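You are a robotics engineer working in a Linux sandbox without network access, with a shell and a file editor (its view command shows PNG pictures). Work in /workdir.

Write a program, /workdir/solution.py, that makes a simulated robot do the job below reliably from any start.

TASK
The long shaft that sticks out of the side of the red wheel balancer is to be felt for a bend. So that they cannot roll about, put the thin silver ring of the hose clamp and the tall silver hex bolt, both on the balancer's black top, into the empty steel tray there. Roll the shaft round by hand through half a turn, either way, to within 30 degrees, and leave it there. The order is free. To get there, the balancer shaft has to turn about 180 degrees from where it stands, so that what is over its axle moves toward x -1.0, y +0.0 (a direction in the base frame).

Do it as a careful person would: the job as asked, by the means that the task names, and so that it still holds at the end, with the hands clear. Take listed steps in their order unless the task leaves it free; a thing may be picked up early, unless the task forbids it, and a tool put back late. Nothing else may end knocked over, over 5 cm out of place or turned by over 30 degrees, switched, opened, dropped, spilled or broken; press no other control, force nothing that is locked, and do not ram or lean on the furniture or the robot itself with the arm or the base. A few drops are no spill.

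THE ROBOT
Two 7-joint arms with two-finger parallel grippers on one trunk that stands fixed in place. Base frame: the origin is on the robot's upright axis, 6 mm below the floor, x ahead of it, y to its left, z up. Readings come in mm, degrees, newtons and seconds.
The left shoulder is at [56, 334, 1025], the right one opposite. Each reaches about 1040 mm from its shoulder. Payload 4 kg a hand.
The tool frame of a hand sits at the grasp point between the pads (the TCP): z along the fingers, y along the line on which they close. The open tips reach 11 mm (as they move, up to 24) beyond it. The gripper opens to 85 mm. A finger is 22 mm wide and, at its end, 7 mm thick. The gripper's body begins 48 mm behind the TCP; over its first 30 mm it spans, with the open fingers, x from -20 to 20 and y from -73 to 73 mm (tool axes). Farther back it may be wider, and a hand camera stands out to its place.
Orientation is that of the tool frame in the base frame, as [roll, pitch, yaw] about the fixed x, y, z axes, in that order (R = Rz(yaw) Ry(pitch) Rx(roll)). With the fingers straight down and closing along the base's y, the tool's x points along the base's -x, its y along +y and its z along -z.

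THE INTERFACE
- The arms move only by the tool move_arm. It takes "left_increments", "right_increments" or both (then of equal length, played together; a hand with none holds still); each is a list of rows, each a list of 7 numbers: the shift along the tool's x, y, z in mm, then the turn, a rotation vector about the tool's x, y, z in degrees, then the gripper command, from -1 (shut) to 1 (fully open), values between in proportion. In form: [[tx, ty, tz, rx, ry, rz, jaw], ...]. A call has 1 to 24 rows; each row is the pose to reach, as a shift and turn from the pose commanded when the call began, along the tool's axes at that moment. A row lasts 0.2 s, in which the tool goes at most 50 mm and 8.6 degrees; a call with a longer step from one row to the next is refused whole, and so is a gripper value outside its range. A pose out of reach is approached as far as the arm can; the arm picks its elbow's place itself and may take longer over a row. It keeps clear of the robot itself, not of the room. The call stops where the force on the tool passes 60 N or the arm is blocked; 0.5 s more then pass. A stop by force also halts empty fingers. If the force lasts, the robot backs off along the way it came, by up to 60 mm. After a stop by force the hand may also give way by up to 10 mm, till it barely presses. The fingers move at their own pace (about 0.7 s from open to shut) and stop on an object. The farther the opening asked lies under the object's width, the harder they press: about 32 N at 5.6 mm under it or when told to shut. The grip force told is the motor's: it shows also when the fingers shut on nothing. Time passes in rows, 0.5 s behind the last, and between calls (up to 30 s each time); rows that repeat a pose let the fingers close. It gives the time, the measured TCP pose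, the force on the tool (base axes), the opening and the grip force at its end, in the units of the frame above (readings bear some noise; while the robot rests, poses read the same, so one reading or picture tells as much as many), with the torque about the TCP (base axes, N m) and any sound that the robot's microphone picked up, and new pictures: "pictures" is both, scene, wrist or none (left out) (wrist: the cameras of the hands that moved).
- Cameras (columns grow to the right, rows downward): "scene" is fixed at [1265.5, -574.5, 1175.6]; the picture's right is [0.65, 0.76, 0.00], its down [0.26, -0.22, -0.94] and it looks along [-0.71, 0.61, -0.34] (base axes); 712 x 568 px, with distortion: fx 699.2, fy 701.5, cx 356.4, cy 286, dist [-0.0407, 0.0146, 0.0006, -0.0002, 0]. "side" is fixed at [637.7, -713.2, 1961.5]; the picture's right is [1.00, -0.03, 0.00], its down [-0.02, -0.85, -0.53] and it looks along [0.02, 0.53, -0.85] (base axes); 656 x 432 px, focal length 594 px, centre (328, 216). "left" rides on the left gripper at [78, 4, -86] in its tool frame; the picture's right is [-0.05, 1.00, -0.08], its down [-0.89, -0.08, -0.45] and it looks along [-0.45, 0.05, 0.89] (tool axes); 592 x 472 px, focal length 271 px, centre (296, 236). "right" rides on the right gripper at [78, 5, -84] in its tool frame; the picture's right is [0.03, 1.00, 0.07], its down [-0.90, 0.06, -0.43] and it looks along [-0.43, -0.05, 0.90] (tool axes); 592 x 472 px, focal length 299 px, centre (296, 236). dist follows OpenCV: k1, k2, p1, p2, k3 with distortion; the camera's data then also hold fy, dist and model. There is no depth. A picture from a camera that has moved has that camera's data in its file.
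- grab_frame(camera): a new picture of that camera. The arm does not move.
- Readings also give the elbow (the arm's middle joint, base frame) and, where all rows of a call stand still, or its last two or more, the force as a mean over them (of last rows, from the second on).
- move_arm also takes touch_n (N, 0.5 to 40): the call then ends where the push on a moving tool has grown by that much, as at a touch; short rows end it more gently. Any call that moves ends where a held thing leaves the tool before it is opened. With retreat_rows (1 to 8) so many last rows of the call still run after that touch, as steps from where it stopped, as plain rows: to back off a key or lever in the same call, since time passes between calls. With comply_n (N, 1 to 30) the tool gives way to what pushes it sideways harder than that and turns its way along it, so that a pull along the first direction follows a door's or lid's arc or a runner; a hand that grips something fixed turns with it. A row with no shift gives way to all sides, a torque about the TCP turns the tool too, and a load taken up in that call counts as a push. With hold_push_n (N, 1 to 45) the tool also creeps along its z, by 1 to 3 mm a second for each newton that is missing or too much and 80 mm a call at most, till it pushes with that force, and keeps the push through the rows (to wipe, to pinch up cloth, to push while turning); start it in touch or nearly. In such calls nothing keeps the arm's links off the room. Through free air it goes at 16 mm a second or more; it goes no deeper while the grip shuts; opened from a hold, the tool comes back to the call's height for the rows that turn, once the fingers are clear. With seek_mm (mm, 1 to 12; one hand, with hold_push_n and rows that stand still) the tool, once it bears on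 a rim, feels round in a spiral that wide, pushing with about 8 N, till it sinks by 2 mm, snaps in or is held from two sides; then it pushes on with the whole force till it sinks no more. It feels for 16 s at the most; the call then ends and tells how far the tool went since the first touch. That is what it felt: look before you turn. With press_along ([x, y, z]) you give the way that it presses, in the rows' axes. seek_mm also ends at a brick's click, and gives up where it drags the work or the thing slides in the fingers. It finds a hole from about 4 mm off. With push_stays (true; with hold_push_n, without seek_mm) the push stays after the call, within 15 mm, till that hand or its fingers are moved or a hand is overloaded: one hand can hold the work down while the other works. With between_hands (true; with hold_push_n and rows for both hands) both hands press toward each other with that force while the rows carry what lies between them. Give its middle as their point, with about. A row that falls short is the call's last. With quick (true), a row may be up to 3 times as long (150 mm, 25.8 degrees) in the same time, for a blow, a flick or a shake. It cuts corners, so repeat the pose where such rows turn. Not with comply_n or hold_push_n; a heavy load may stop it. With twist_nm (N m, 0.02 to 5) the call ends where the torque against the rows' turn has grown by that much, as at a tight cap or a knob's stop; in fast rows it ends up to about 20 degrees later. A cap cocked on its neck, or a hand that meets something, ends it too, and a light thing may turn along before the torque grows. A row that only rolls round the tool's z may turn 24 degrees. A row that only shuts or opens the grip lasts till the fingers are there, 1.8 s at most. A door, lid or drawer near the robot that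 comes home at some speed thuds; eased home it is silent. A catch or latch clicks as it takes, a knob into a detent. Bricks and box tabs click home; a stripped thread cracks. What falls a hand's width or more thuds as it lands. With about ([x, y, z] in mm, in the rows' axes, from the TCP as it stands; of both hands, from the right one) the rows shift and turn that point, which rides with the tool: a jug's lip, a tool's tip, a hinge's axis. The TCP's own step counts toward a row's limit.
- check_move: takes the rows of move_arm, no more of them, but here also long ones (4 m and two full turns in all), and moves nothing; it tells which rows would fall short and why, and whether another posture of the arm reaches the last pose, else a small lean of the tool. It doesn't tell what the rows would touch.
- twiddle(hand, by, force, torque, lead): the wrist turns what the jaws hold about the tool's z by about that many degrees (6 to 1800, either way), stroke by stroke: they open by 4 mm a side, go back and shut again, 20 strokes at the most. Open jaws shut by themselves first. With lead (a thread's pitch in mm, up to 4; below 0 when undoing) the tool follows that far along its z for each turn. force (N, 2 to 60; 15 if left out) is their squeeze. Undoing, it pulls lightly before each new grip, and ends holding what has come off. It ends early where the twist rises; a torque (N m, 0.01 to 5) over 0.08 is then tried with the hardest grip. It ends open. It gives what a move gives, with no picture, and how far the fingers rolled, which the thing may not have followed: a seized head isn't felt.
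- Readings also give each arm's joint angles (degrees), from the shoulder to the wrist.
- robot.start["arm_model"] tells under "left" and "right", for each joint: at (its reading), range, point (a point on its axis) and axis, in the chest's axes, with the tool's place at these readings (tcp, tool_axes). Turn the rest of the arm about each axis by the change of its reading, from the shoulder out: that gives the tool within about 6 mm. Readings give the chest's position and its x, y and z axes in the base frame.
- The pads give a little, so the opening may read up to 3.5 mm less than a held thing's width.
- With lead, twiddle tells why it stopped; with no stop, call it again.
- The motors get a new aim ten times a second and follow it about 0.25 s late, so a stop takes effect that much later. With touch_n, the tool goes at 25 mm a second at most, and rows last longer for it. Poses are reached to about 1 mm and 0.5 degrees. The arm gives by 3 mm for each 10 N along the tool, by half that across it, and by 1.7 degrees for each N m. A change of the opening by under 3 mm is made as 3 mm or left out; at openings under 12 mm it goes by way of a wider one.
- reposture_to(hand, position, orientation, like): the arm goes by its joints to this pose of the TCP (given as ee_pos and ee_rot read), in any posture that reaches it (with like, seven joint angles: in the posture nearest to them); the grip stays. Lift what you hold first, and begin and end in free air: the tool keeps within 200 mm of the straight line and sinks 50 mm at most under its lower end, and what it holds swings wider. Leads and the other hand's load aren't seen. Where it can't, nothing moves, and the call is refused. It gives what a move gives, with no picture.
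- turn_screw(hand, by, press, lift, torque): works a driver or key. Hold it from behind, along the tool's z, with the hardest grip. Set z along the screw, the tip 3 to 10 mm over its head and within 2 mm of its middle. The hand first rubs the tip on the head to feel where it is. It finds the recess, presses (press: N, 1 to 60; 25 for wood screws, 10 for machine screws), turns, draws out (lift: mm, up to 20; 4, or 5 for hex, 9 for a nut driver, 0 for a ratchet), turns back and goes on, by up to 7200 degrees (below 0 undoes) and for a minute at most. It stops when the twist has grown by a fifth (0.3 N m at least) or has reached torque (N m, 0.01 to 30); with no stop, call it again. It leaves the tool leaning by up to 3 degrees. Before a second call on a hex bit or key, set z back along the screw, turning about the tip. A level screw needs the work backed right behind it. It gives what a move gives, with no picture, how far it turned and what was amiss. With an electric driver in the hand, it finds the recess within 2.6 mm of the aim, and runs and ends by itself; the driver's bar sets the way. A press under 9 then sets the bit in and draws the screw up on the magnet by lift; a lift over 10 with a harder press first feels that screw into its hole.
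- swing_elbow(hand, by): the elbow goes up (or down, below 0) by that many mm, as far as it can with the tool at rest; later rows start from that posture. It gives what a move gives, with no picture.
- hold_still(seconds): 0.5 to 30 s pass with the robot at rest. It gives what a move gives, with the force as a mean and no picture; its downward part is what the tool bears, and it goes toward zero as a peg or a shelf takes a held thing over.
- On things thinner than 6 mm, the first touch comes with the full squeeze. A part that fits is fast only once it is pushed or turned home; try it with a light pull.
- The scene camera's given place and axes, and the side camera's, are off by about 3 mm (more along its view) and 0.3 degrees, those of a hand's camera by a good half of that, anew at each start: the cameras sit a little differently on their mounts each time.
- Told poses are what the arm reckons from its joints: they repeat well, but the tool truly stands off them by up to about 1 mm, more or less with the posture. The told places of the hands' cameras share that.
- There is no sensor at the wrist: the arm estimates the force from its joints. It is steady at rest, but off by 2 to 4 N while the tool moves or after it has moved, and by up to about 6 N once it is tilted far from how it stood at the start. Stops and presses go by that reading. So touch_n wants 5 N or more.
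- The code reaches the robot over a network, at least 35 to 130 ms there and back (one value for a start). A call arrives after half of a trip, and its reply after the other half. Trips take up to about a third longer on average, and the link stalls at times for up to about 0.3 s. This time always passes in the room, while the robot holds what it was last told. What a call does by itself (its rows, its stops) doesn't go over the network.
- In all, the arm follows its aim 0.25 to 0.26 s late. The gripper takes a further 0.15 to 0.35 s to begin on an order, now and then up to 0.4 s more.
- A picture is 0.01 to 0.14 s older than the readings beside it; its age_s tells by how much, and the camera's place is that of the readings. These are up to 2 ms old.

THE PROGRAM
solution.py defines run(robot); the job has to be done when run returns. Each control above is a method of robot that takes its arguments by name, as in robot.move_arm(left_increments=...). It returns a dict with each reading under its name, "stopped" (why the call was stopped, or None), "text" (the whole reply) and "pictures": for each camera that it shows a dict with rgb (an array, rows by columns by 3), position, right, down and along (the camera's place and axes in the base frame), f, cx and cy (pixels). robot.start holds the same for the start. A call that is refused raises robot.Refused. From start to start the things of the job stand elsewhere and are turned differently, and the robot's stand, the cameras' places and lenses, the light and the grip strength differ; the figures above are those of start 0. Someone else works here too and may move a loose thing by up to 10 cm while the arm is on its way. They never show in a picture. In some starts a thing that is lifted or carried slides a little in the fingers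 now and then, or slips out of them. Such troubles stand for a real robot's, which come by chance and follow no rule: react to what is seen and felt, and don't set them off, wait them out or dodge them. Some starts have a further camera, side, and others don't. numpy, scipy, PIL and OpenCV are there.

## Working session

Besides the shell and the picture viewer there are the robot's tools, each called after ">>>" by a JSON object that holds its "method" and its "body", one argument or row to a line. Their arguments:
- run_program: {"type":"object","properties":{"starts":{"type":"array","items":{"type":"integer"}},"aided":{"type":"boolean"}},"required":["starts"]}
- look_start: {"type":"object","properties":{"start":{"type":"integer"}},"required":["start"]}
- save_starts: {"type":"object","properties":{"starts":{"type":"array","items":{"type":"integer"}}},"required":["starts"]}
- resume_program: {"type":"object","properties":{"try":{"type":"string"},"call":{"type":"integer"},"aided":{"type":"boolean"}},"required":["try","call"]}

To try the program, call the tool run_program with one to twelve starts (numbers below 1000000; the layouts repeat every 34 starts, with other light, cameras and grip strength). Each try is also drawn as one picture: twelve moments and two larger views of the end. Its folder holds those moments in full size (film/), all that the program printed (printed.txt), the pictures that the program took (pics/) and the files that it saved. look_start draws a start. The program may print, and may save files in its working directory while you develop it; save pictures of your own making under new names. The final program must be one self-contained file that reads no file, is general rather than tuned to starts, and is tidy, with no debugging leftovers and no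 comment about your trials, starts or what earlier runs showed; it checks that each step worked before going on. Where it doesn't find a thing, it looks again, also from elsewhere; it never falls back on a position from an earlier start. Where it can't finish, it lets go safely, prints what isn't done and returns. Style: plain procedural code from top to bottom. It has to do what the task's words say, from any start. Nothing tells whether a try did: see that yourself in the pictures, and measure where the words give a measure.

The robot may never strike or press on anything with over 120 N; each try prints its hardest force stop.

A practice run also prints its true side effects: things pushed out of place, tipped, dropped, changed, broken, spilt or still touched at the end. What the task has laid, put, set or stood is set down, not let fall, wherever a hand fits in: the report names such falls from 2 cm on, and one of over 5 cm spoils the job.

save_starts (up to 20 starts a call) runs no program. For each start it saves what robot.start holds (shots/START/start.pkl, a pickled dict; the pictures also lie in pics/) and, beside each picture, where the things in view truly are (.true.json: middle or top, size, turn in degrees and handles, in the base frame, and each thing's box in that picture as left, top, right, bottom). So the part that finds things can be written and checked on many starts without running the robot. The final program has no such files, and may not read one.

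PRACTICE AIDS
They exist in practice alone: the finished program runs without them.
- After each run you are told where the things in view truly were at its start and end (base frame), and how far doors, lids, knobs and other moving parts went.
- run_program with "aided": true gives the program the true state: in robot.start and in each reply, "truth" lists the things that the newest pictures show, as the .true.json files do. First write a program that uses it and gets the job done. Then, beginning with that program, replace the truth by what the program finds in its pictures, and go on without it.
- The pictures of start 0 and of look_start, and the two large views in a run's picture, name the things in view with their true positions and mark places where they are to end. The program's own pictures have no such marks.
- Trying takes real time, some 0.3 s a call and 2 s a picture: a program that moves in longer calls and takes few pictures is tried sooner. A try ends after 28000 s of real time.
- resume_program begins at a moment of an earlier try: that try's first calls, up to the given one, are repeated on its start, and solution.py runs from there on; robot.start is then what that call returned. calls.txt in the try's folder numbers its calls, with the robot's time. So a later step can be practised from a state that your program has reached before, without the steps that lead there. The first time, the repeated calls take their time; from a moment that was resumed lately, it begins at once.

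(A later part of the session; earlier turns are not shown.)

>>> {"method": "run_program", "body": {
  "starts": [144,145,146,147,148,150,151,152],
  "aided": true
}}

```text
start 144: the program ran to its end; ended at 294 s after 158 calls; force stops 0; side effects: none; picture: runs/013_start144/film.png
truly, at the start (base frame, mm): hose clamp middle [737.0, 390.0, 765.0], turned -62.0 degrees; parts tray middle [660.0, 69.0, 776.0], turned 74.0 degrees; M12 x 50 hex bolt middle [902.0, 97.0, 788.0], turned -48.0 degrees; balancer shaft middle [703.0, -329.0, 672.0], turned to -0.0 degrees (shut 0.0, open 360.0)
truly, at the end (base frame, mm): hose clamp middle [656.0, 86.0, 769.0], turned -70.0 degrees; parts tray middle [660.0, 69.0, 776.0], turned 74.0 degrees; M12 x 50 hex bolt middle [664.0, 18.0, 771.0], turned -67.0 degrees; balancer shaft middle [703.0, -329.0, 672.0], turned to -0.0 degrees (shut 0.0, open 360.0); wheel weight middle [643.0, 386.0, 766.0], turned 0.0 degrees; wheel weight middle [627.0, 231.0, 766.0], turned 1.0 degrees; wheel weight middle [646.0, 277.0, 765.0], turned -13.0 degrees; wheel weight middle [658.0, 335.0, 766.0], turned 10.0 degrees
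truly, parts that move: balancer shaft turns from 0 (shut) to 360 (open) degrees: -0 at the start, -0 to -0 on the way, -0 at the end; balancer calibrate button slides from 0 (shut) to 4 (open) mm: -0 at the start, -0 to -0 on the way, -0 at the end; balancer mode switch turns from 0 (shut) to 90 (open) degrees: -0 at the start, -0 to -0 on the way, -0 at the end; balancer spin button slides from 0 (shut) to 4 (open) mm: -0 at the start, -0 to -0 on the way, -0 at the end; balancer power switch turns from 0 (shut) to 90 (open) degrees: 0 at the start, 0 to 0 on the way, 0 at the end

start 145: the program ran to its end; ended at 815 s after 468 calls; force stops 0; side effects: none; picture: runs/013_start145/film.png
truly, at the start (base frame, mm): hose clamp middle [772.0, 239.0, 769.0], turned -105.0 degrees; parts tray middle [699.0, 65.0, 781.0], turned 93.0 degrees; M12 x 50 hex bolt middle [919.0, 89.0, 792.0], turned 18.0 degrees; balancer shaft middle [663.0, -393.0, 676.0], turned to -0.0 degrees (shut 0.0, open 360.0)
truly, at the end (base frame, mm): hose clamp middle [699.0, 14.0, 773.0], turned 164.0 degrees; parts tray middle [699.0, 65.0, 781.0], turned 93.0 degrees; M12 x 50 hex bolt middle [902.0, 110.0, 770.0], turned 44.0 degrees; balancer shaft middle [663.0, -393.0, 676.0], turned to -0.0 degrees (shut 0.0, open 360.0); wheel weight middle [638.0, 234.0, 769.0], turned -4.0 degrees; wheel weight middle [663.0, 278.0, 769.0], turned -17.0 degrees; wheel weight middle [676.0, 330.0, 770.0], turned 1.0 degrees; wheel weight middle [697.0, 378.0, 770.0], turned -9.0 degrees
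truly, parts that move: balancer shaft turns from 0 (shut) to 360 (open) degrees: -0 at the start, -0 to -0 on the way, -0 at the end; balancer calibrate button slides from 0 (shut) to 4 (open) mm: -0 at the start, -0 to -0 on the way, -0 at the end; balancer spin button slides from 0 (shut) to 4 (open) mm: -0 at the start, -0 to -0 on the way, -0 at the end; balancer mode switch turns from 0 (shut) to 90 (open) degrees: 0 at the start, 0 to 0 on the way, 0 at the end; balancer power switch turns from 0 (shut) to 90 (open) degrees: 0 at the start, 0 to 0 on the way, 0 at the end
Looking again, since there is no room to grip the bolt.
Looking again, since there is no room to grip the bolt.
Looking again, since there is no room to grip the bolt.
Looking again, since there is no room to grip the bolt.
Looking again, since there is no room to grip the bolt.
Looking again, since there is no room to grip the bolt.
Looking again, since there is no room to grip the bolt.
Looking again, since there is no room to grip the bolt.
Looking again, since there is no room to grip the bolt.
Looking again, since there is no room to grip the bolt.
Looking again, since there is no room to grip the bolt.
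Looking again, since there is no room to grip the bolt.
Looking again, since there is no room to grip the bolt.
Looking again, since there is no room to grip the bolt.
Looking again, since there is no room to grip the bolt.
Looking again, since there is no room to grip the bolt.
Not done: the bolt is not seen in the tray.

start 146: the program ran to its end; ended at 353 s after 195 calls; force stops 0; side effects: none; picture: runs/013_start146/film.png
truly, at the start (base frame, mm): hose clamp middle [722.0, 286.0, 767.0], turned 56.0 degrees; parts tray middle [729.0, 45.0, 778.0], turned -10.0 degrees; M12 x 50 hex bolt middle [909.0, 36.0, 790.0], turned -128.0 degrees; balancer shaft middle [742.0, -390.0, 674.0], turned to -0.0 degrees (shut 0.0, open 360.0); wheel weight middle [614.0, 198.0, 768.0], turned 4.0 degrees; wheel weight middle [620.0, 257.0, 768.0], turned -12.0 degrees; wheel weight middle [637.0, 297.0, 768.0], turned 7.0 degrees; wheel weight middle [628.0, 345.0, 768.0], turned 2.0 degrees
truly, at the end (base frame, mm): hose clamp middle [680.0, 37.0, 771.0], turned 46.0 degrees; parts tray middle [729.0, 45.0, 778.0], turned -10.0 degrees; M12 x 50 hex bolt middle [754.0, 40.0, 772.0], turned -132.0 degrees; balancer shaft middle [742.0, -390.0, 674.0], turned to -0.0 degrees (shut 0.0, open 360.0); wheel weight middle [628.0, 345.0, 768.0], turned 2.0 degrees; wheel weight middle [620.0, 257.0, 768.0], turned -12.0 degrees; wheel weight middle [637.0, 297.0, 768.0], turned 7.0 degrees; wheel weight middle [614.0, 198.0, 768.0], turned 4.0 degrees
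truly, parts that move: balancer shaft turns from 0 (shut) to 360 (open) degrees: -0 at the start, -0 to -0 on the way, -0 at the end; balancer calibrate button slides from 0 (shut) to 4 (open) mm: -0 at the start, -0 to -0 on the way, -0 at the end; balancer mode switch turns from 0 (shut) to 90 (open) degrees: 0 at the start, 0 to 0 on the way, 0 at the end; balancer spin button slides from 0 (shut) to 4 (open) mm: -0 at the start, -0 to -0 on the way, -0 at the end; balancer power switch turns from 0 (shut) to 90 (open) degrees: -0 at the start, -0 to -0 on the way, -0 at the end
Looking again, since the hose clamp is not in the fingers.

start 147: the program ran to its end; ended at 290 s after 159 calls; force stops 0; side effects: none; picture: runs/013_start147/film.png
truly, at the start (base frame, mm): hose clamp middle [839.0, 125.0, 762.0], turned -139.0 degrees; parts tray middle [643.0, 69.0, 773.0], turned 98.0 degrees; M12 x 50 hex bolt middle [897.0, 48.0, 784.0], turned 43.0 degrees; balancer shaft middle [624.0, -352.0, 668.0], turned to -0.0 degrees (shut 0.0, open 360.0); wheel weight middle [586.0, 260.0, 762.0], turned -6.0 degrees; wheel weight middle [600.0, 307.0, 762.0], turned -10.0 degrees; wheel weight middle [610.0, 356.0, 762.0], turned -1.0 degrees; pin punch middle [807.0, -38.0, 761.0], turned 15.0 degrees; wheel weight middle [602.0, 400.0, 761.0], turned -1.0 degrees
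truly, at the end (base frame, mm): hose clamp middle [642.0, 43.0, 766.0], turned -150.0 degrees; parts tray middle [643.0, 69.0, 773.0], turned 98.0 degrees; M12 x 50 hex bolt middle [657.0, 124.0, 767.0], turned 31.0 degrees; balancer shaft middle [624.0, -352.0, 668.0], turned to -0.0 degrees (shut 0.0, open 360.0); wheel weight middle [600.0, 307.0, 762.0], turned -10.0 degrees; wheel weight middle [586.0, 260.0, 762.0], turned -6.0 degrees; wheel weight middle [610.0, 356.0, 762.0], turned -1.0 degrees; wheel weight middle [602.0, 400.0, 761.0], turned -1.0 degrees
truly, parts that move: balancer shaft turns from 0 (shut) to 360 (open) degrees: -0 at the start, -0 to -0 on the way, -0 at the end; balancer calibrate button slides from 0 (shut) to 4 (open) mm: -0 at the start, -0 to -0 on the way, -0 at the end; balancer spin button slides from 0 (shut) to 4 (open) mm: -0 at the start, -0 to -0 on the way, -0 at the end

start 148: the program ran to its end; ended at 1155 s after 563 calls; force stops 0; side effects: none; picture: runs/013_start148/film.png
truly, at the start (base frame, mm): hose clamp middle [784.0, 84.0, 769.0], turned -30.0 degrees; parts tray middle [647.0, 72.0, 781.0], turned 98.0 degrees; M12 x 50 hex bolt middle [961.0, 69.0, 792.0], turned -137.0 degrees; balancer shaft middle [620.0, -362.0, 676.0], turned to -0.0 degrees (shut 0.0, open 360.0); wheel weight middle [592.0, 249.0, 769.0], turned -4.0 degrees; wheel weight middle [587.0, 298.0, 769.0], turned -12.0 degrees; wheel weight middle [616.0, 341.0, 770.0], turned 0.0 degrees; wheel weight middle [602.0, 384.0, 770.0], turned 0.0 degrees
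truly, at the end (base frame, mm): hose clamp middle [679.0, 18.0, 773.0], turned -58.0 degrees; parts tray middle [647.0, 72.0, 781.0], turned 98.0 degrees; M12 x 50 hex bolt middle [663.0, 130.0, 775.0], turned 48.0 degrees; balancer shaft middle [620.0, -362.0, 676.0], turned to -0.0 degrees (shut 0.0, open 360.0); wheel weight middle [587.0, 298.0, 769.0], turned -12.0 degrees; wheel weight middle [602.0, 384.0, 770.0], turned 0.0 degrees; wheel weight middle [592.0, 249.0, 769.0], turned -4.0 degrees; wheel weight middle [616.0, 341.0, 770.0], turned 0.0 degrees
truly, parts that move: balancer shaft turns from 0 (shut) to 360 (open) degrees: -0 at the start, -0 to -0 on the way, -0 at the end; balancer calibrate button slides from 0 (shut) to 4 (open) mm: -0 at the start, -0 to -0 on the way, -0 at the end; balancer mode switch turns from 0 (shut) to 90 (open) degrees: 0 at the start, 0 to 0 on the way, 0 at the end; balancer spin button slides from 0 (shut) to 4 (open) mm: -0 at the start, -0 to -0 on the way, -0 at the end; balancer power switch turns from 0 (shut) to 90 (open) degrees: 0 at the start, 0 to 0 on the way, 0 at the end
Looking again, since there is no room to grip the bolt.
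Looking again, since there is no room to grip the bolt.
Looking again, since there is no room to grip the bolt.
Looking again, since there is no room to grip the bolt.
Looking again, since there is no room to grip the bolt.
Looking again, since there is no room to grip the bolt.
Looking again, since there is no room to grip the bolt.
Looking again, since the left arm stopped in row 7 (left hand): the held thing left the tool; the commanded pose is now the measured one.

start 150: the program ran to its end; ended at 1193 s after 636 calls; force stops 0; side effects: none; picture: runs/013_start150/film.png
truly, at the start (base frame, mm): hose clamp middle [730.0, 378.0, 775.0], turned -61.0 degrees; parts tray middle [716.0, 102.0, 786.0], turned 105.0 degrees; M12 x 50 hex bolt middle [864.0, 114.0, 798.0], turned -86.0 degrees; balancer shaft middle [664.0, -300.0, 682.0], turned to -0.0 degrees (shut 0.0, open 360.0); wheel weight middle [650.0, 265.0, 776.0], turned -1.0 degrees; wheel weight middle [647.0, 325.0, 776.0], turned -17.0 degrees; wheel weight middle [657.0, 365.0, 776.0], turned 0.0 degrees
truly, at the end (base frame, mm): hose clamp middle [702.0, 152.0, 779.0], turned -90.0 degrees; parts tray middle [715.0, 102.0, 786.0], turned 105.0 degrees; M12 x 50 hex bolt middle [814.0, 105.0, 777.0], turned 7.0 degrees; balancer shaft middle [664.0, -300.0, 682.0], turned to -0.0 degrees (shut 0.0, open 360.0); wheel weight middle [647.0, 325.0, 776.0], turned -17.0 degrees; wheel weight middle [657.0, 365.0, 776.0], turned 0.0 degrees; wheel weight middle [650.0, 265.0, 776.0], turned -1.0 degrees; wheel weight middle [664.0, 423.0, 776.0], turned -3.0 degrees
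truly, parts that move: balancer shaft turns from 0 (shut) to 360 (open) degrees: -0 at the start, -0 to -0 on the way, -0 at the end; balancer calibrate button slides from 0 (shut) to 4 (open) mm: -0 at the start, -0 to -0 on the way, -0 at the end; balancer spin button slides from 0 (shut) to 4 (open) mm: -0 at the start, -0 to -0 on the way, -0 at the end; balancer mode switch turns from 0 (shut) to 90 (open) degrees: 0 at the start, 0 to 0 on the way, 0 at the end; balancer power switch turns from 0 (shut) to 90 (open) degrees: 0 at the start, 0 to 0 on the way, 0 at the end
Looking again, since the hose clamp is not in the fingers.
Looking again, since the fingers did not come down on the bolt.
Looking again, since the fingers did not come down on the bolt.
Looking again, since the fingers did not come down on the bolt.
Looking again, since the fingers did not come down on the bolt.
Looking again, since the fingers did not come down on the bolt.
Looking again, since the fingers did not come down on the bolt.
Looking again, since the fingers did not come down on the bolt.
Looking again, since the fingers did not come down on the bolt.
Looking again, since the fingers did not come down on the bolt.
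Looking again, since the fingers did not come down on the bolt.
Looking again, since the left arm stopped in row 9 (left hand): the held thing left the tool; the commanded pose is now the measured one.
Looking again, since there is no room to grip the bolt.
Looking again, since there is no room to grip the bolt.
Looking again, since there is no room to grip the bolt.
Looking again, since there is no room to grip the bolt.
Not done: the bolt is not seen in the tray.

start 151: the program ran to its end; ended at 728 s after 410 calls; force stops 0; side effects: none; picture: runs/013_start151/film.png
truly, at the start (base frame, mm): hose clamp middle [635.0, 381.0, 766.0], turned 126.0 degrees; parts tray middle [619.0, 206.0, 778.0], turned 98.0 degrees; M12 x 50 hex bolt middle [900.0, 121.0, 789.0], turned 113.0 degrees; balancer shaft middle [672.0, -184.0, 673.0], turned to -0.0 degrees (shut 0.0, open 360.0); wheel weight middle [527.0, 378.0, 767.0], turned 5.0 degrees; wheel weight middle [535.0, 426.0, 767.0], turned -8.0 degrees; wheel weight middle [519.0, 469.0, 767.0], turned 6.0 degrees; wheel weight middle [543.0, 523.0, 766.0], turned 0.0 degrees; pin punch middle [779.0, 147.0, 765.0], turned 16.0 degrees
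truly, at the end (base frame, mm): hose clamp middle [643.0, 158.0, 770.0], turned 140.0 degrees; parts tray middle [619.0, 206.0, 778.0], turned 98.0 degrees; M12 x 50 hex bolt middle [632.0, 264.0, 772.0], turned -126.0 degrees; balancer shaft middle [672.0, -184.0, 673.0], turned to -0.0 degrees (shut 0.0, open 360.0); wheel weight middle [527.0, 378.0, 767.0], turned 5.0 degrees; wheel weight middle [535.0, 426.0, 767.0], turned -8.0 degrees; wheel weight middle [519.0, 469.0, 767.0], turned 6.0 degrees; wheel weight middle [543.0, 523.0, 766.0], turned 0.0 degrees; blue fender cloth middle [328.0, -732.0, 1214.0], its own corners [[356.0, -921.0, 1076.0], [336.0, -620.0, 1029.0], [305.0, -580.0, 959.0], [322.0, -891.0, 962.0]], 8% lying open
truly, parts that move: balancer shaft turns from 0 (shut) to 360 (open) degrees: -0 at the start, -0 to -0 on the way, -0 at the end; balancer calibrate button slides from 0 (shut) to 4 (open) mm: -0 at the start, -0 to -0 on the way, -0 at the end; balancer spin button slides from 0 (shut) to 4 (open) mm: -0 at the start, -0 to -0 on the way, -0 at the end
Looking again, since the fingers did not come down on the bolt.
Looking again, since there is no room to grip the bolt.
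Looking again, since the fingers did not come down on the bolt.
Looking again, since the fingers did not come down on the bolt.
Looking again, since there is no room to grip the bolt.
Looking again, since there is no room to grip the bolt.

start 152: the program ran to its end; ended at 301 s after 161 calls; force stops 0; side effects: none; picture: runs/013_start152/film.png
truly, at the start (base frame, mm): hose clamp middle [710.0, 285.0, 768.0], turned -83.0 degrees; parts tray middle [686.0, 134.0, 778.0], turned -171.0 degrees; M12 x 50 hex bolt middle [964.0, 100.0, 791.0], turned -163.0 degrees; balancer shaft middle [743.0, -321.0, 675.0], turned to -0.0 degrees (shut 0.0, open 360.0); wheel weight middle [623.0, 240.0, 768.0], turned 9.0 degrees; wheel weight middle [638.0, 290.0, 768.0], turned -4.0 degrees; wheel weight middle [631.0, 334.0, 768.0], turned 10.0 degrees; wheel weight middle [639.0, 385.0, 768.0], turned 2.0 degrees
truly, at the end (base frame, mm): hose clamp middle [633.0, 122.0, 771.0], turned -104.0 degrees; parts tray middle [686.0, 134.0, 778.0], turned -171.0 degrees; M12 x 50 hex bolt middle [735.0, 162.0, 773.0], turned -123.0 degrees; balancer shaft middle [743.0, -321.0, 675.0], turned to -0.0 degrees (shut 0.0, open 360.0); wheel weight middle [631.0, 334.0, 768.0], turned 10.0 degrees; wheel weight middle [638.0, 290.0, 768.0], turned -4.0 degrees; wheel weight middle [639.0, 385.0, 768.0], turned 2.0 degrees; wheel weight middle [623.0, 240.0, 768.0], turned 9.0 degrees
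truly, parts that move: balancer shaft turns from 0 (shut) to 360 (open) degrees: -0 at the start, -0 to -0 on the way, -0 at the end; balancer calibrate button slides from 0 (shut) to 4 (open) mm: -0 at the start, -0 to -0 on the way, -0 at the end; balancer mode switch turns from 0 (shut) to 90 (open) degrees: -0 at the start, -0 to -0 on the way, -0 at the end; balancer spin button slides from 0 (shut) to 4 (open) mm: -0 at the start, -0 to -0 on the way, -0 at the end; balancer power switch turns from 0 (shut) to 90 (open) degrees: -0 at the start, -0 to -0 on the way, -0 at the end
```

```bash
cd /workdir && cat dev/B.sh && wc -l src/*.py && cat src/a_head.py src/b_move.py
```

```text
cd /workdir; cat src/{a_head,b_move,c_look,d0_edges,d1_balancer,d2_things,e_handle,f_shaft,g_run}.py ${1:+src/$1.py} src/z_dev.py > solution.py; python3 -m py_compile solution.py
  199 src/a_head.py
  171 src/b_move.py
   41 src/c_look.py
  192 src/d0_edges.py
  112 src/d1_balancer.py
  195 src/d2_things.py
   22 src/d_stub.py
  243 src/e_handle.py
   85 src/f_shaft.py
   21 src/g_run.py
   38 src/x_exp.py
   24 src/x_topple.py
   42 src/z_dev.py
 1385 total
"""Put the bolt and the hose clamp into the tray, then roll the balancer's shaft half a turn.

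Lengths are in mm and angles in degrees. Once the balancer is found, places are given in its
frame: the origin lies over the middle of the flange, level with the black top; x points to
the balancer's back, y from the flange into its body, and z up.
"""
from contextlib import suppress
from itertools import product
from types import SimpleNamespace

import cv2
import numpy as np
from scipy.spatial.transform import Rotation

UP = np.array([0.0, 0.0, 1.0])

# The robot.
HANDS = ("left", "right")
FULL_OPENING = 85.0
UPPER_ARM = 421.0
FOREARM = 314.0
HAND_LENGTH = 310.0
WRIST_RANGE = (290.0, 718.0)
CAMERA_ON_HAND = np.array([78.0, 0.0, -85.0])
BEST_SIGHT = np.array([-0.24, 0.0, 0.97])
OPEN_PAD_FACES = np.array([[(10.5, 42.5, 10.7), (-11.3, 42.5, 10.7), (-11.3, 42.5, -26), (10.5, 42.5, -26)],
                           [(11, 43.4, 7), (11, 48.5, 7), (11, 48.5, -26.7), (11, 43.4, -26.7)]])

# The balancer's shape. A box is (x0, x1, y0, y1, z0, z1).
TOP_HEIGHT = 762.0
BODY = (-156, 495, 202, 790, -700, -99)
BLACK_PARTS = ((-164, 500, 195, 790, -99, 24), (-75, 75, 0, 10, -162, -12), (-45, 45, 10, 202, -132, -42))
RIM_INSIDE = (-141.5, 477.5, 217.5, 767, 0, 24)
RIM_PROFILE = ((1, 0), (0, 17), (6, 23), (17, 23), (22, 17))
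HOUSING = (75, 470, 553, 764, 0, 78)
LID = (68.5, 477, 546, 771, 74, 79)
DISPLAY = (335, 470, 455, 875, 195, 430)
FLANGE = (-85, 85, -25, 202, -172, 8)
SHAFT = (-16, 16, -249, -25, -103, -71)
SHAFT_Z = -87.0
SHAFT_RADIUS = 16.0
SHAFT_GRIP_Y = -160.0
FLANGE_RADIUS = 85.0
FLANGE_RIBS = 36
STROKE = 47.0
SHAFT_FOLLOWS = 0.96
SURVEY_TARGETS = np.array([(-70, 300), (-70, 500), (-70, 700), (20, 620),
                           (140, 470), (290, 470), (290, 310), (140, 290)])

# The loose things.
RING, BOLT = "hose clamp", "bolt"
TRAY_LENGTH = 240.0
TRAY_WIDTH = 162.0
TRAY_HEIGHT = 35.0
TRAY_FLOOR = 4.0
CARRY_HEIGHT = {RING: 53.0, BOLT: 76.0}
RING_RADIUS = 19.5
RING_HEIGHT = 12.0
BOLT_LENGTH = 58.0
BOLT_RADIUS = 6.0
HEAD_HEIGHT = 8.0
HEAD_RADIUS = 10.0


class Trouble(Exception):
    """A step did not work out."""


# ---------------------------------------------------------------- geometry

def turn(axis, angle):
    return Rotation.from_euler(axis, angle, degrees=True).as_matrix()


def wrap(angle):
    return (angle + 180.0) % 360.0 - 180.0


def vectors(x, y, z):
    return np.stack(np.broadcast_arrays(x, y, z), axis=-1).astype(float)


def level(angle):
    """The level unit vector(s) with this heading."""
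    return vectors(np.cos(np.radians(angle)), np.sin(np.radians(angle)), 0.0)


def unit(vector):
    return vector / np.linalg.norm(vector, axis=-1, keepdims=True)


def heading_of(vector):
    return np.degrees(np.arctan2(vector[..., 1], vector[..., 0]))


def angle_between(first, second):
    return np.degrees(np.arccos(np.clip(first @ second / np.sqrt((first @ first) * (second @ second)), -1, 1)))


def corners_of(box):
    return np.array(list(product(box[0:2], box[2:4], box[4:6])), float)


def tool_axes(heading, tilt):
    """Fingers down, then raised by tilt toward the heading, which is also the camera's side."""
    return turn("z", heading) @ turn("y", -tilt) @ np.diag([1.0, -1.0, -1.0])


def tip_reach(opening):
    """How far the finger tips stand beyond the TCP."""
    return np.sqrt(57.0 ** 2 - (opening / 2 - 6.0) ** 2) - 33.0


def hand_boxes(opening):
    """The hand and wrist as boxes in the tool frame."""
    half, tip = opening / 2, tip_reach(opening)
    finger = [(-11, 11, half, half + 7, tip - 38, tip),
              (-8, 8, half + 7, half + 13, tip - 38, tip - 6),
              (-20, 20, half / 2, half + 13, -60, tip - 38),
              (-14, 14, half, half + 32, tip - 62, tip - 42),
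              (-14, 14, 20, 52 + half / 2, -60, tip - 62),
              (-14, 14, 0, 73, -98, -60)]
    mirrored = [(x0, x1, -y1, -y0, z0, z1) for x0, x1, y0, y1, z0, z1 in finger]
    return finger + mirrored + [(-20, 20, -40, 40, -98, -48),
                                (-56, -36, -18, 18, -118, -80),
                                (60, 99, -22, 22, -114, -78),
                                (38, 80, -46, 46, -162, -138),
                                (-42, 42, -42, 42, -350, -98)]


def surface_points(box, spacing):
    low, high = np.array(box[0::2], float), np.array(box[1::2], float)
    steps = (np.linspace(a, b, int((b - a) / spacing) + 2) for a, b in zip(low, high))
    grid = vectors(*np.meshgrid(*steps)).reshape(-1, 3)
    return grid[((grid == low) | (grid == high)).any(axis=1)]


def hand_points(opening):
    """Points on the hand's surface in the tool frame, densest on the fingers."""
    return np.vstack([surface_points(box, 4 if box[5] > 0 else 14) for box in hand_boxes(opening)])


def solid(box, place=(0, 0, 0), yaw=0.0):
    return SimpleNamespace(low=np.array(box[0::2], float), high=np.array(box[1::2], float),
                           place=np.array(place, float), axes=turn("z", yaw))


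def walls(inside, thickness, place=(0, 0, 0), yaw=0.0):
    x0, x1, y0, y1, z0, z1 = inside
    sides = [(x0 - thickness, x0, y0, y1), (x1, x1 + thickness, y0, y1),
             (x0, x1, y0 - thickness, y0), (x0, x1, y1, y1 + thickness)]
    return [solid((*side, z0, z1), place, yaw) for side in sides]


def balancer_solids():
    return [solid(box) for box in (HOUSING, LID, DISPLAY, FLANGE, SHAFT)] + walls(RIM_INSIDE, 22)


def thing_box(thing):
    if thing.name == RING:
        return -thing.radius, thing.radius + 8, -thing.radius, thing.radius, 0, RING_HEIGHT
    if thing.upright:
        return -HEAD_RADIUS, HEAD_RADIUS, -HEAD_RADIUS, HEAD_RADIUS, 0, BOLT_LENGTH
    return -BOLT_LENGTH / 2, BOLT_LENGTH / 2, -HEAD_RADIUS, HEAD_RADIUS, 0, 2 * HEAD_RADIUS


def obstacles(job, besides=None):
    """All that the hand must keep clear of, besides the thing that it handles."""
    solids, tray = balancer_solids(), job.tray
    if tray:
        x, y = tray.length / 2 - 2, tray.width / 2 - 2
        solids += walls((-x, x, -y, y, 0, tray.height + 2), 4, tray.place, tray.yaw)
    return solids + [solid(thing_box(thing), thing.place, thing.yaw)
                     for thing in job.things.values() if thing and thing is not besides]


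def distances(points, item):
    """How far each point is from a solid; below 0 inside it."""
    local = (points - item.place) @ item.axes
    out = np.maximum(item.low - local, local - item.high)
    return np.linalg.norm(np.maximum(out, 0), axis=-1) + np.minimum(out.max(axis=-1), 0)


def clearance(points, solids):
    return min(distances(points, item).min() for item in solids)


def swept(body, poses):
    """The points of a body that rides with the tool, at all these poses."""
    return np.vstack([place + body @ axes.T for place, axes in poses])


def between(start, end, shares):
    """The poses at these shares of the straight way from one pose to another."""
    swing = Rotation.from_matrix(end[1] @ start[1].T).as_rotvec()
    return [(start[0] + share * (end[0] - start[0]), Rotation.from_rotvec(share * swing).as_matrix() @ start[1])
            for share in shares]


# ---------------------------------------------------------------- moving

def tool_pose(job, hand):
    axes = turn("xyz", job.reading[hand + "_ee_rot"])
    return (job.reading[hand + "_ee_pos"] - job.origin) @ job.axes, job.axes.T @ axes


def grip_width(job, hand):
    return job.reading[hand + "_gripper_width"]


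def shoulder(job, hand):
    start = job.robot.start
    return (np.add(start["chest position"], start["arm_model"][hand]["point"][1]) - job.origin) @ job.axes


def nearest_hand(job, place):
    return min(HANDS, key=lambda hand: np.linalg.norm(shoulder(job, hand) - place))


def high_elbow(job, hand, place, axes):
    """Where the elbow stands for this pose when it is as high as it can be."""
    way = place - HAND_LENGTH * axes[:, 2] - shoulder(job, hand)
    span = np.linalg.norm(way)
    along = min((UPPER_ARM ** 2 - FOREARM ** 2 + span ** 2) / (2 * span), UPPER_ARM)
    across = UP - way * way[2] / span ** 2
    return (shoulder(job, hand) + along * way / span
            + np.sqrt(UPPER_ARM ** 2 - along ** 2) * across / np.linalg.norm(across))


def awkwardness(job, hand, place, axes):
    """A cost for a pose near the end of the arm's reach, or with a straight wrist.

    It is infinite out of reach, and where the arm would lean out past the shaft's tip into the room.
    """
    wrist = place - HAND_LENGTH * axes[:, 2]
    span = np.linalg.norm(wrist - shoulder(job, hand))
    spare = min(span - WRIST_RANGE[0], WRIST_RANGE[1] - span)
    if spare < 0 or wrist[1] < SHAFT[2] + 45:
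        return np.inf
    bend = angle_between(wrist - high_elbow(job, hand, place, axes), axes[:, 2])
    return max(50 - spare, 0) / 10 + max(35 - bend, 0) / 3


def raise_elbow(job, hand):
    """The elbow drifts down in the course of straight moves; bring it back up."""
    sag = high_elbow(job, hand, *tool_pose(job, hand))[2] + job.origin[2] - job.reading[hand + "_elbow"][2]
    if sag > 25:
        with suppress(job.robot.Refused):
            job.reading = job.robot.swing_elbow(hand=hand, by=float(sag - 5))


def follow(job, hand, poses, **options):
    """Play the poses as rows. Returns why the arm stopped early, or None."""
    jaw = 2 * job.opening[hand] / FULL_OPENING - 1
    base_place, base_axes = tool_pose(job, hand)
    for first in range(0, len(poses), 24):
        part = poses[first:first + 24]
        rows = [[*((place - base_place) @ base_axes),
                 *Rotation.from_matrix(base_axes.T @ axes).as_rotvec(degrees=True), jaw]
                for place, axes in part]
        options[hand + "_increments"] = np.round(rows, 4).tolist()
        job.reading = job.robot.move_arm(**options)
        if job.reading["stopped"]:
            return job.reading["stopped"]
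        base_place, base_axes = part[-1]
    return None


def eased(rows):
    """Shares of a way that start and end softly, in steps of at most 1 / rows."""
    count = int(rows * np.pi / 2) + 2
    return (1 - np.cos(np.pi * np.arange(1, count + 1) / count)) / 2


def is_at(job, hand, place, axes):
    reached, reached_axes = tool_pose(job, hand)
    return np.linalg.norm(reached - place) < 3 and np.abs(reached_axes - axes).max() < 0.03


def move(job, hand, place, axes, step=45.0):
    """Go straight to a pose through free air, and check the arrival."""
    for _ in range(3):
        start = tool_pose(job, hand)
        swing = np.degrees(Rotation.from_matrix(axes @ start[1].T).magnitude())
        shares = eased(max(np.linalg.norm(place - start[0]) / step, swing / 8))
        stopped = follow(job, hand, between(start, (place, axes), shares))
        if stopped:
            raise Trouble(f"the {hand} arm {stopped}")
        if is_at(job, hand, place, axes):
            return
    raise Trouble(f"the {hand} arm falls short of its aim")


def travel(job, hand, place, axes, load=None):
    """Go to a pose, rising and drawing back on the way as far as it takes to pass clear of everything."""
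    ends = [tool_pose(job, hand), (place, axes)]
    body = hand_points(max(job.opening[hand], grip_width(job, hand)))
    if load:
        body = np.vstack([body, load.in_hand])
    margins = [(item, min(clearance(swept(body, ends), [item]) - 3, 12)) for item in obstacles(job, load)]
    routes = []
    for back, lowest in product((0, 25, 80), (-np.inf, 90, 120, 150, 180)):
        corners = [(vectors(x - back, y - back / 2, max(z, lowest)), turned) for (x, y, z), turned in ends]
        legs = zip([ends[0], *corners], [*corners, ends[1]], (6, 25, 6))
        way = swept(body, [pose for *leg, count in legs for pose in between(*leg, np.linspace(0, 1, count))])
        routes.append((max(margin - clearance(way, [item]) for item, margin in margins), corners))
        if routes[-1][0] <= 0:
            break
    shortfall, corners = min(routes, key=lambda route: route[0])
    if shortfall > 6:
        raise Trouble(f"the {hand} hand finds no clear way")
    for pose in [*corners, ends[1]]:
        if not is_at(job, hand, *pose):
            move(job, hand, *pose, step=25 if load else 45)


def lower_to_touch(job, hand, depth, step=1.5):
    """Sink slowly by at most this depth. Tells whether something was touched."""
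    place, axes = tool_pose(job, hand)
    poses = [(place - sunk * UP, axes) for sunk in np.linspace(0, depth, int(depth / step) + 2)[1:]]
    return follow(job, hand, poses, touch_n=6) is not None


def set_opening(job, hand, opening):
    job.opening[hand] = opening
    follow(job, hand, [tool_pose(job, hand)] * 3)


def rise(job, hand, height, farthest=np.inf):
    """Go up to this height if the hand is lower, and back toward the front if it is farther in than that."""
    place, axes = tool_pose(job, hand)
    aim = vectors(min(place[0], farthest), place[1], max(place[2], height))
    if not is_at(job, hand, aim, axes):
        move(job, hand, aim, axes, step=25)


def park(job, hand, heading=0, tilt=10):
    """Bring the hand high up before its own shoulder, with the elbow up and the wrist unwound."""
    place = shoulder(job, hand) + np.array([380.0, 0.0, 50.0]) @ job.axes
    axes = tool_axes(heading, tilt)
    if is_at(job, hand, place, job.axes.T @ axes):
        return
    try:
        job.reading = job.robot.reposture_to(
            hand=hand, position=(job.axes @ place + job.origin).tolist(),
            orientation=Rotation.from_matrix(axes).as_euler("xyz", degrees=True).tolist(),
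            like=[0.0, 25.0, 0.0, 95.0, 0.0, 50.0, 0.0])
    except job.robot.Refused:
        move(job, hand, place, job.axes.T @ axes)
    if job.reading["stopped"]:
        raise Trouble(f"the {hand} arm {job.reading['stopped']}")


def withdraw(job, hand):
    """Take the empty hand up from the work, open it and park it."""
    with suppress(Trouble):
        rise(job, hand, 95)
        job.opening[hand] = FULL_OPENING
        rise(job, hand, 200, farthest=150)
    park(job, hand)


def take_turn(job, hand):
    """Get the other arm out of this one's way, and unwind this one if its joints are twisted."""
    withdraw(job, HANDS[1 - HANDS.index(hand)])
    if np.abs(job.reading[hand + "_joint angles"][2:5:2]).max() > 100:
        withdraw(job, hand)
    return hand
```

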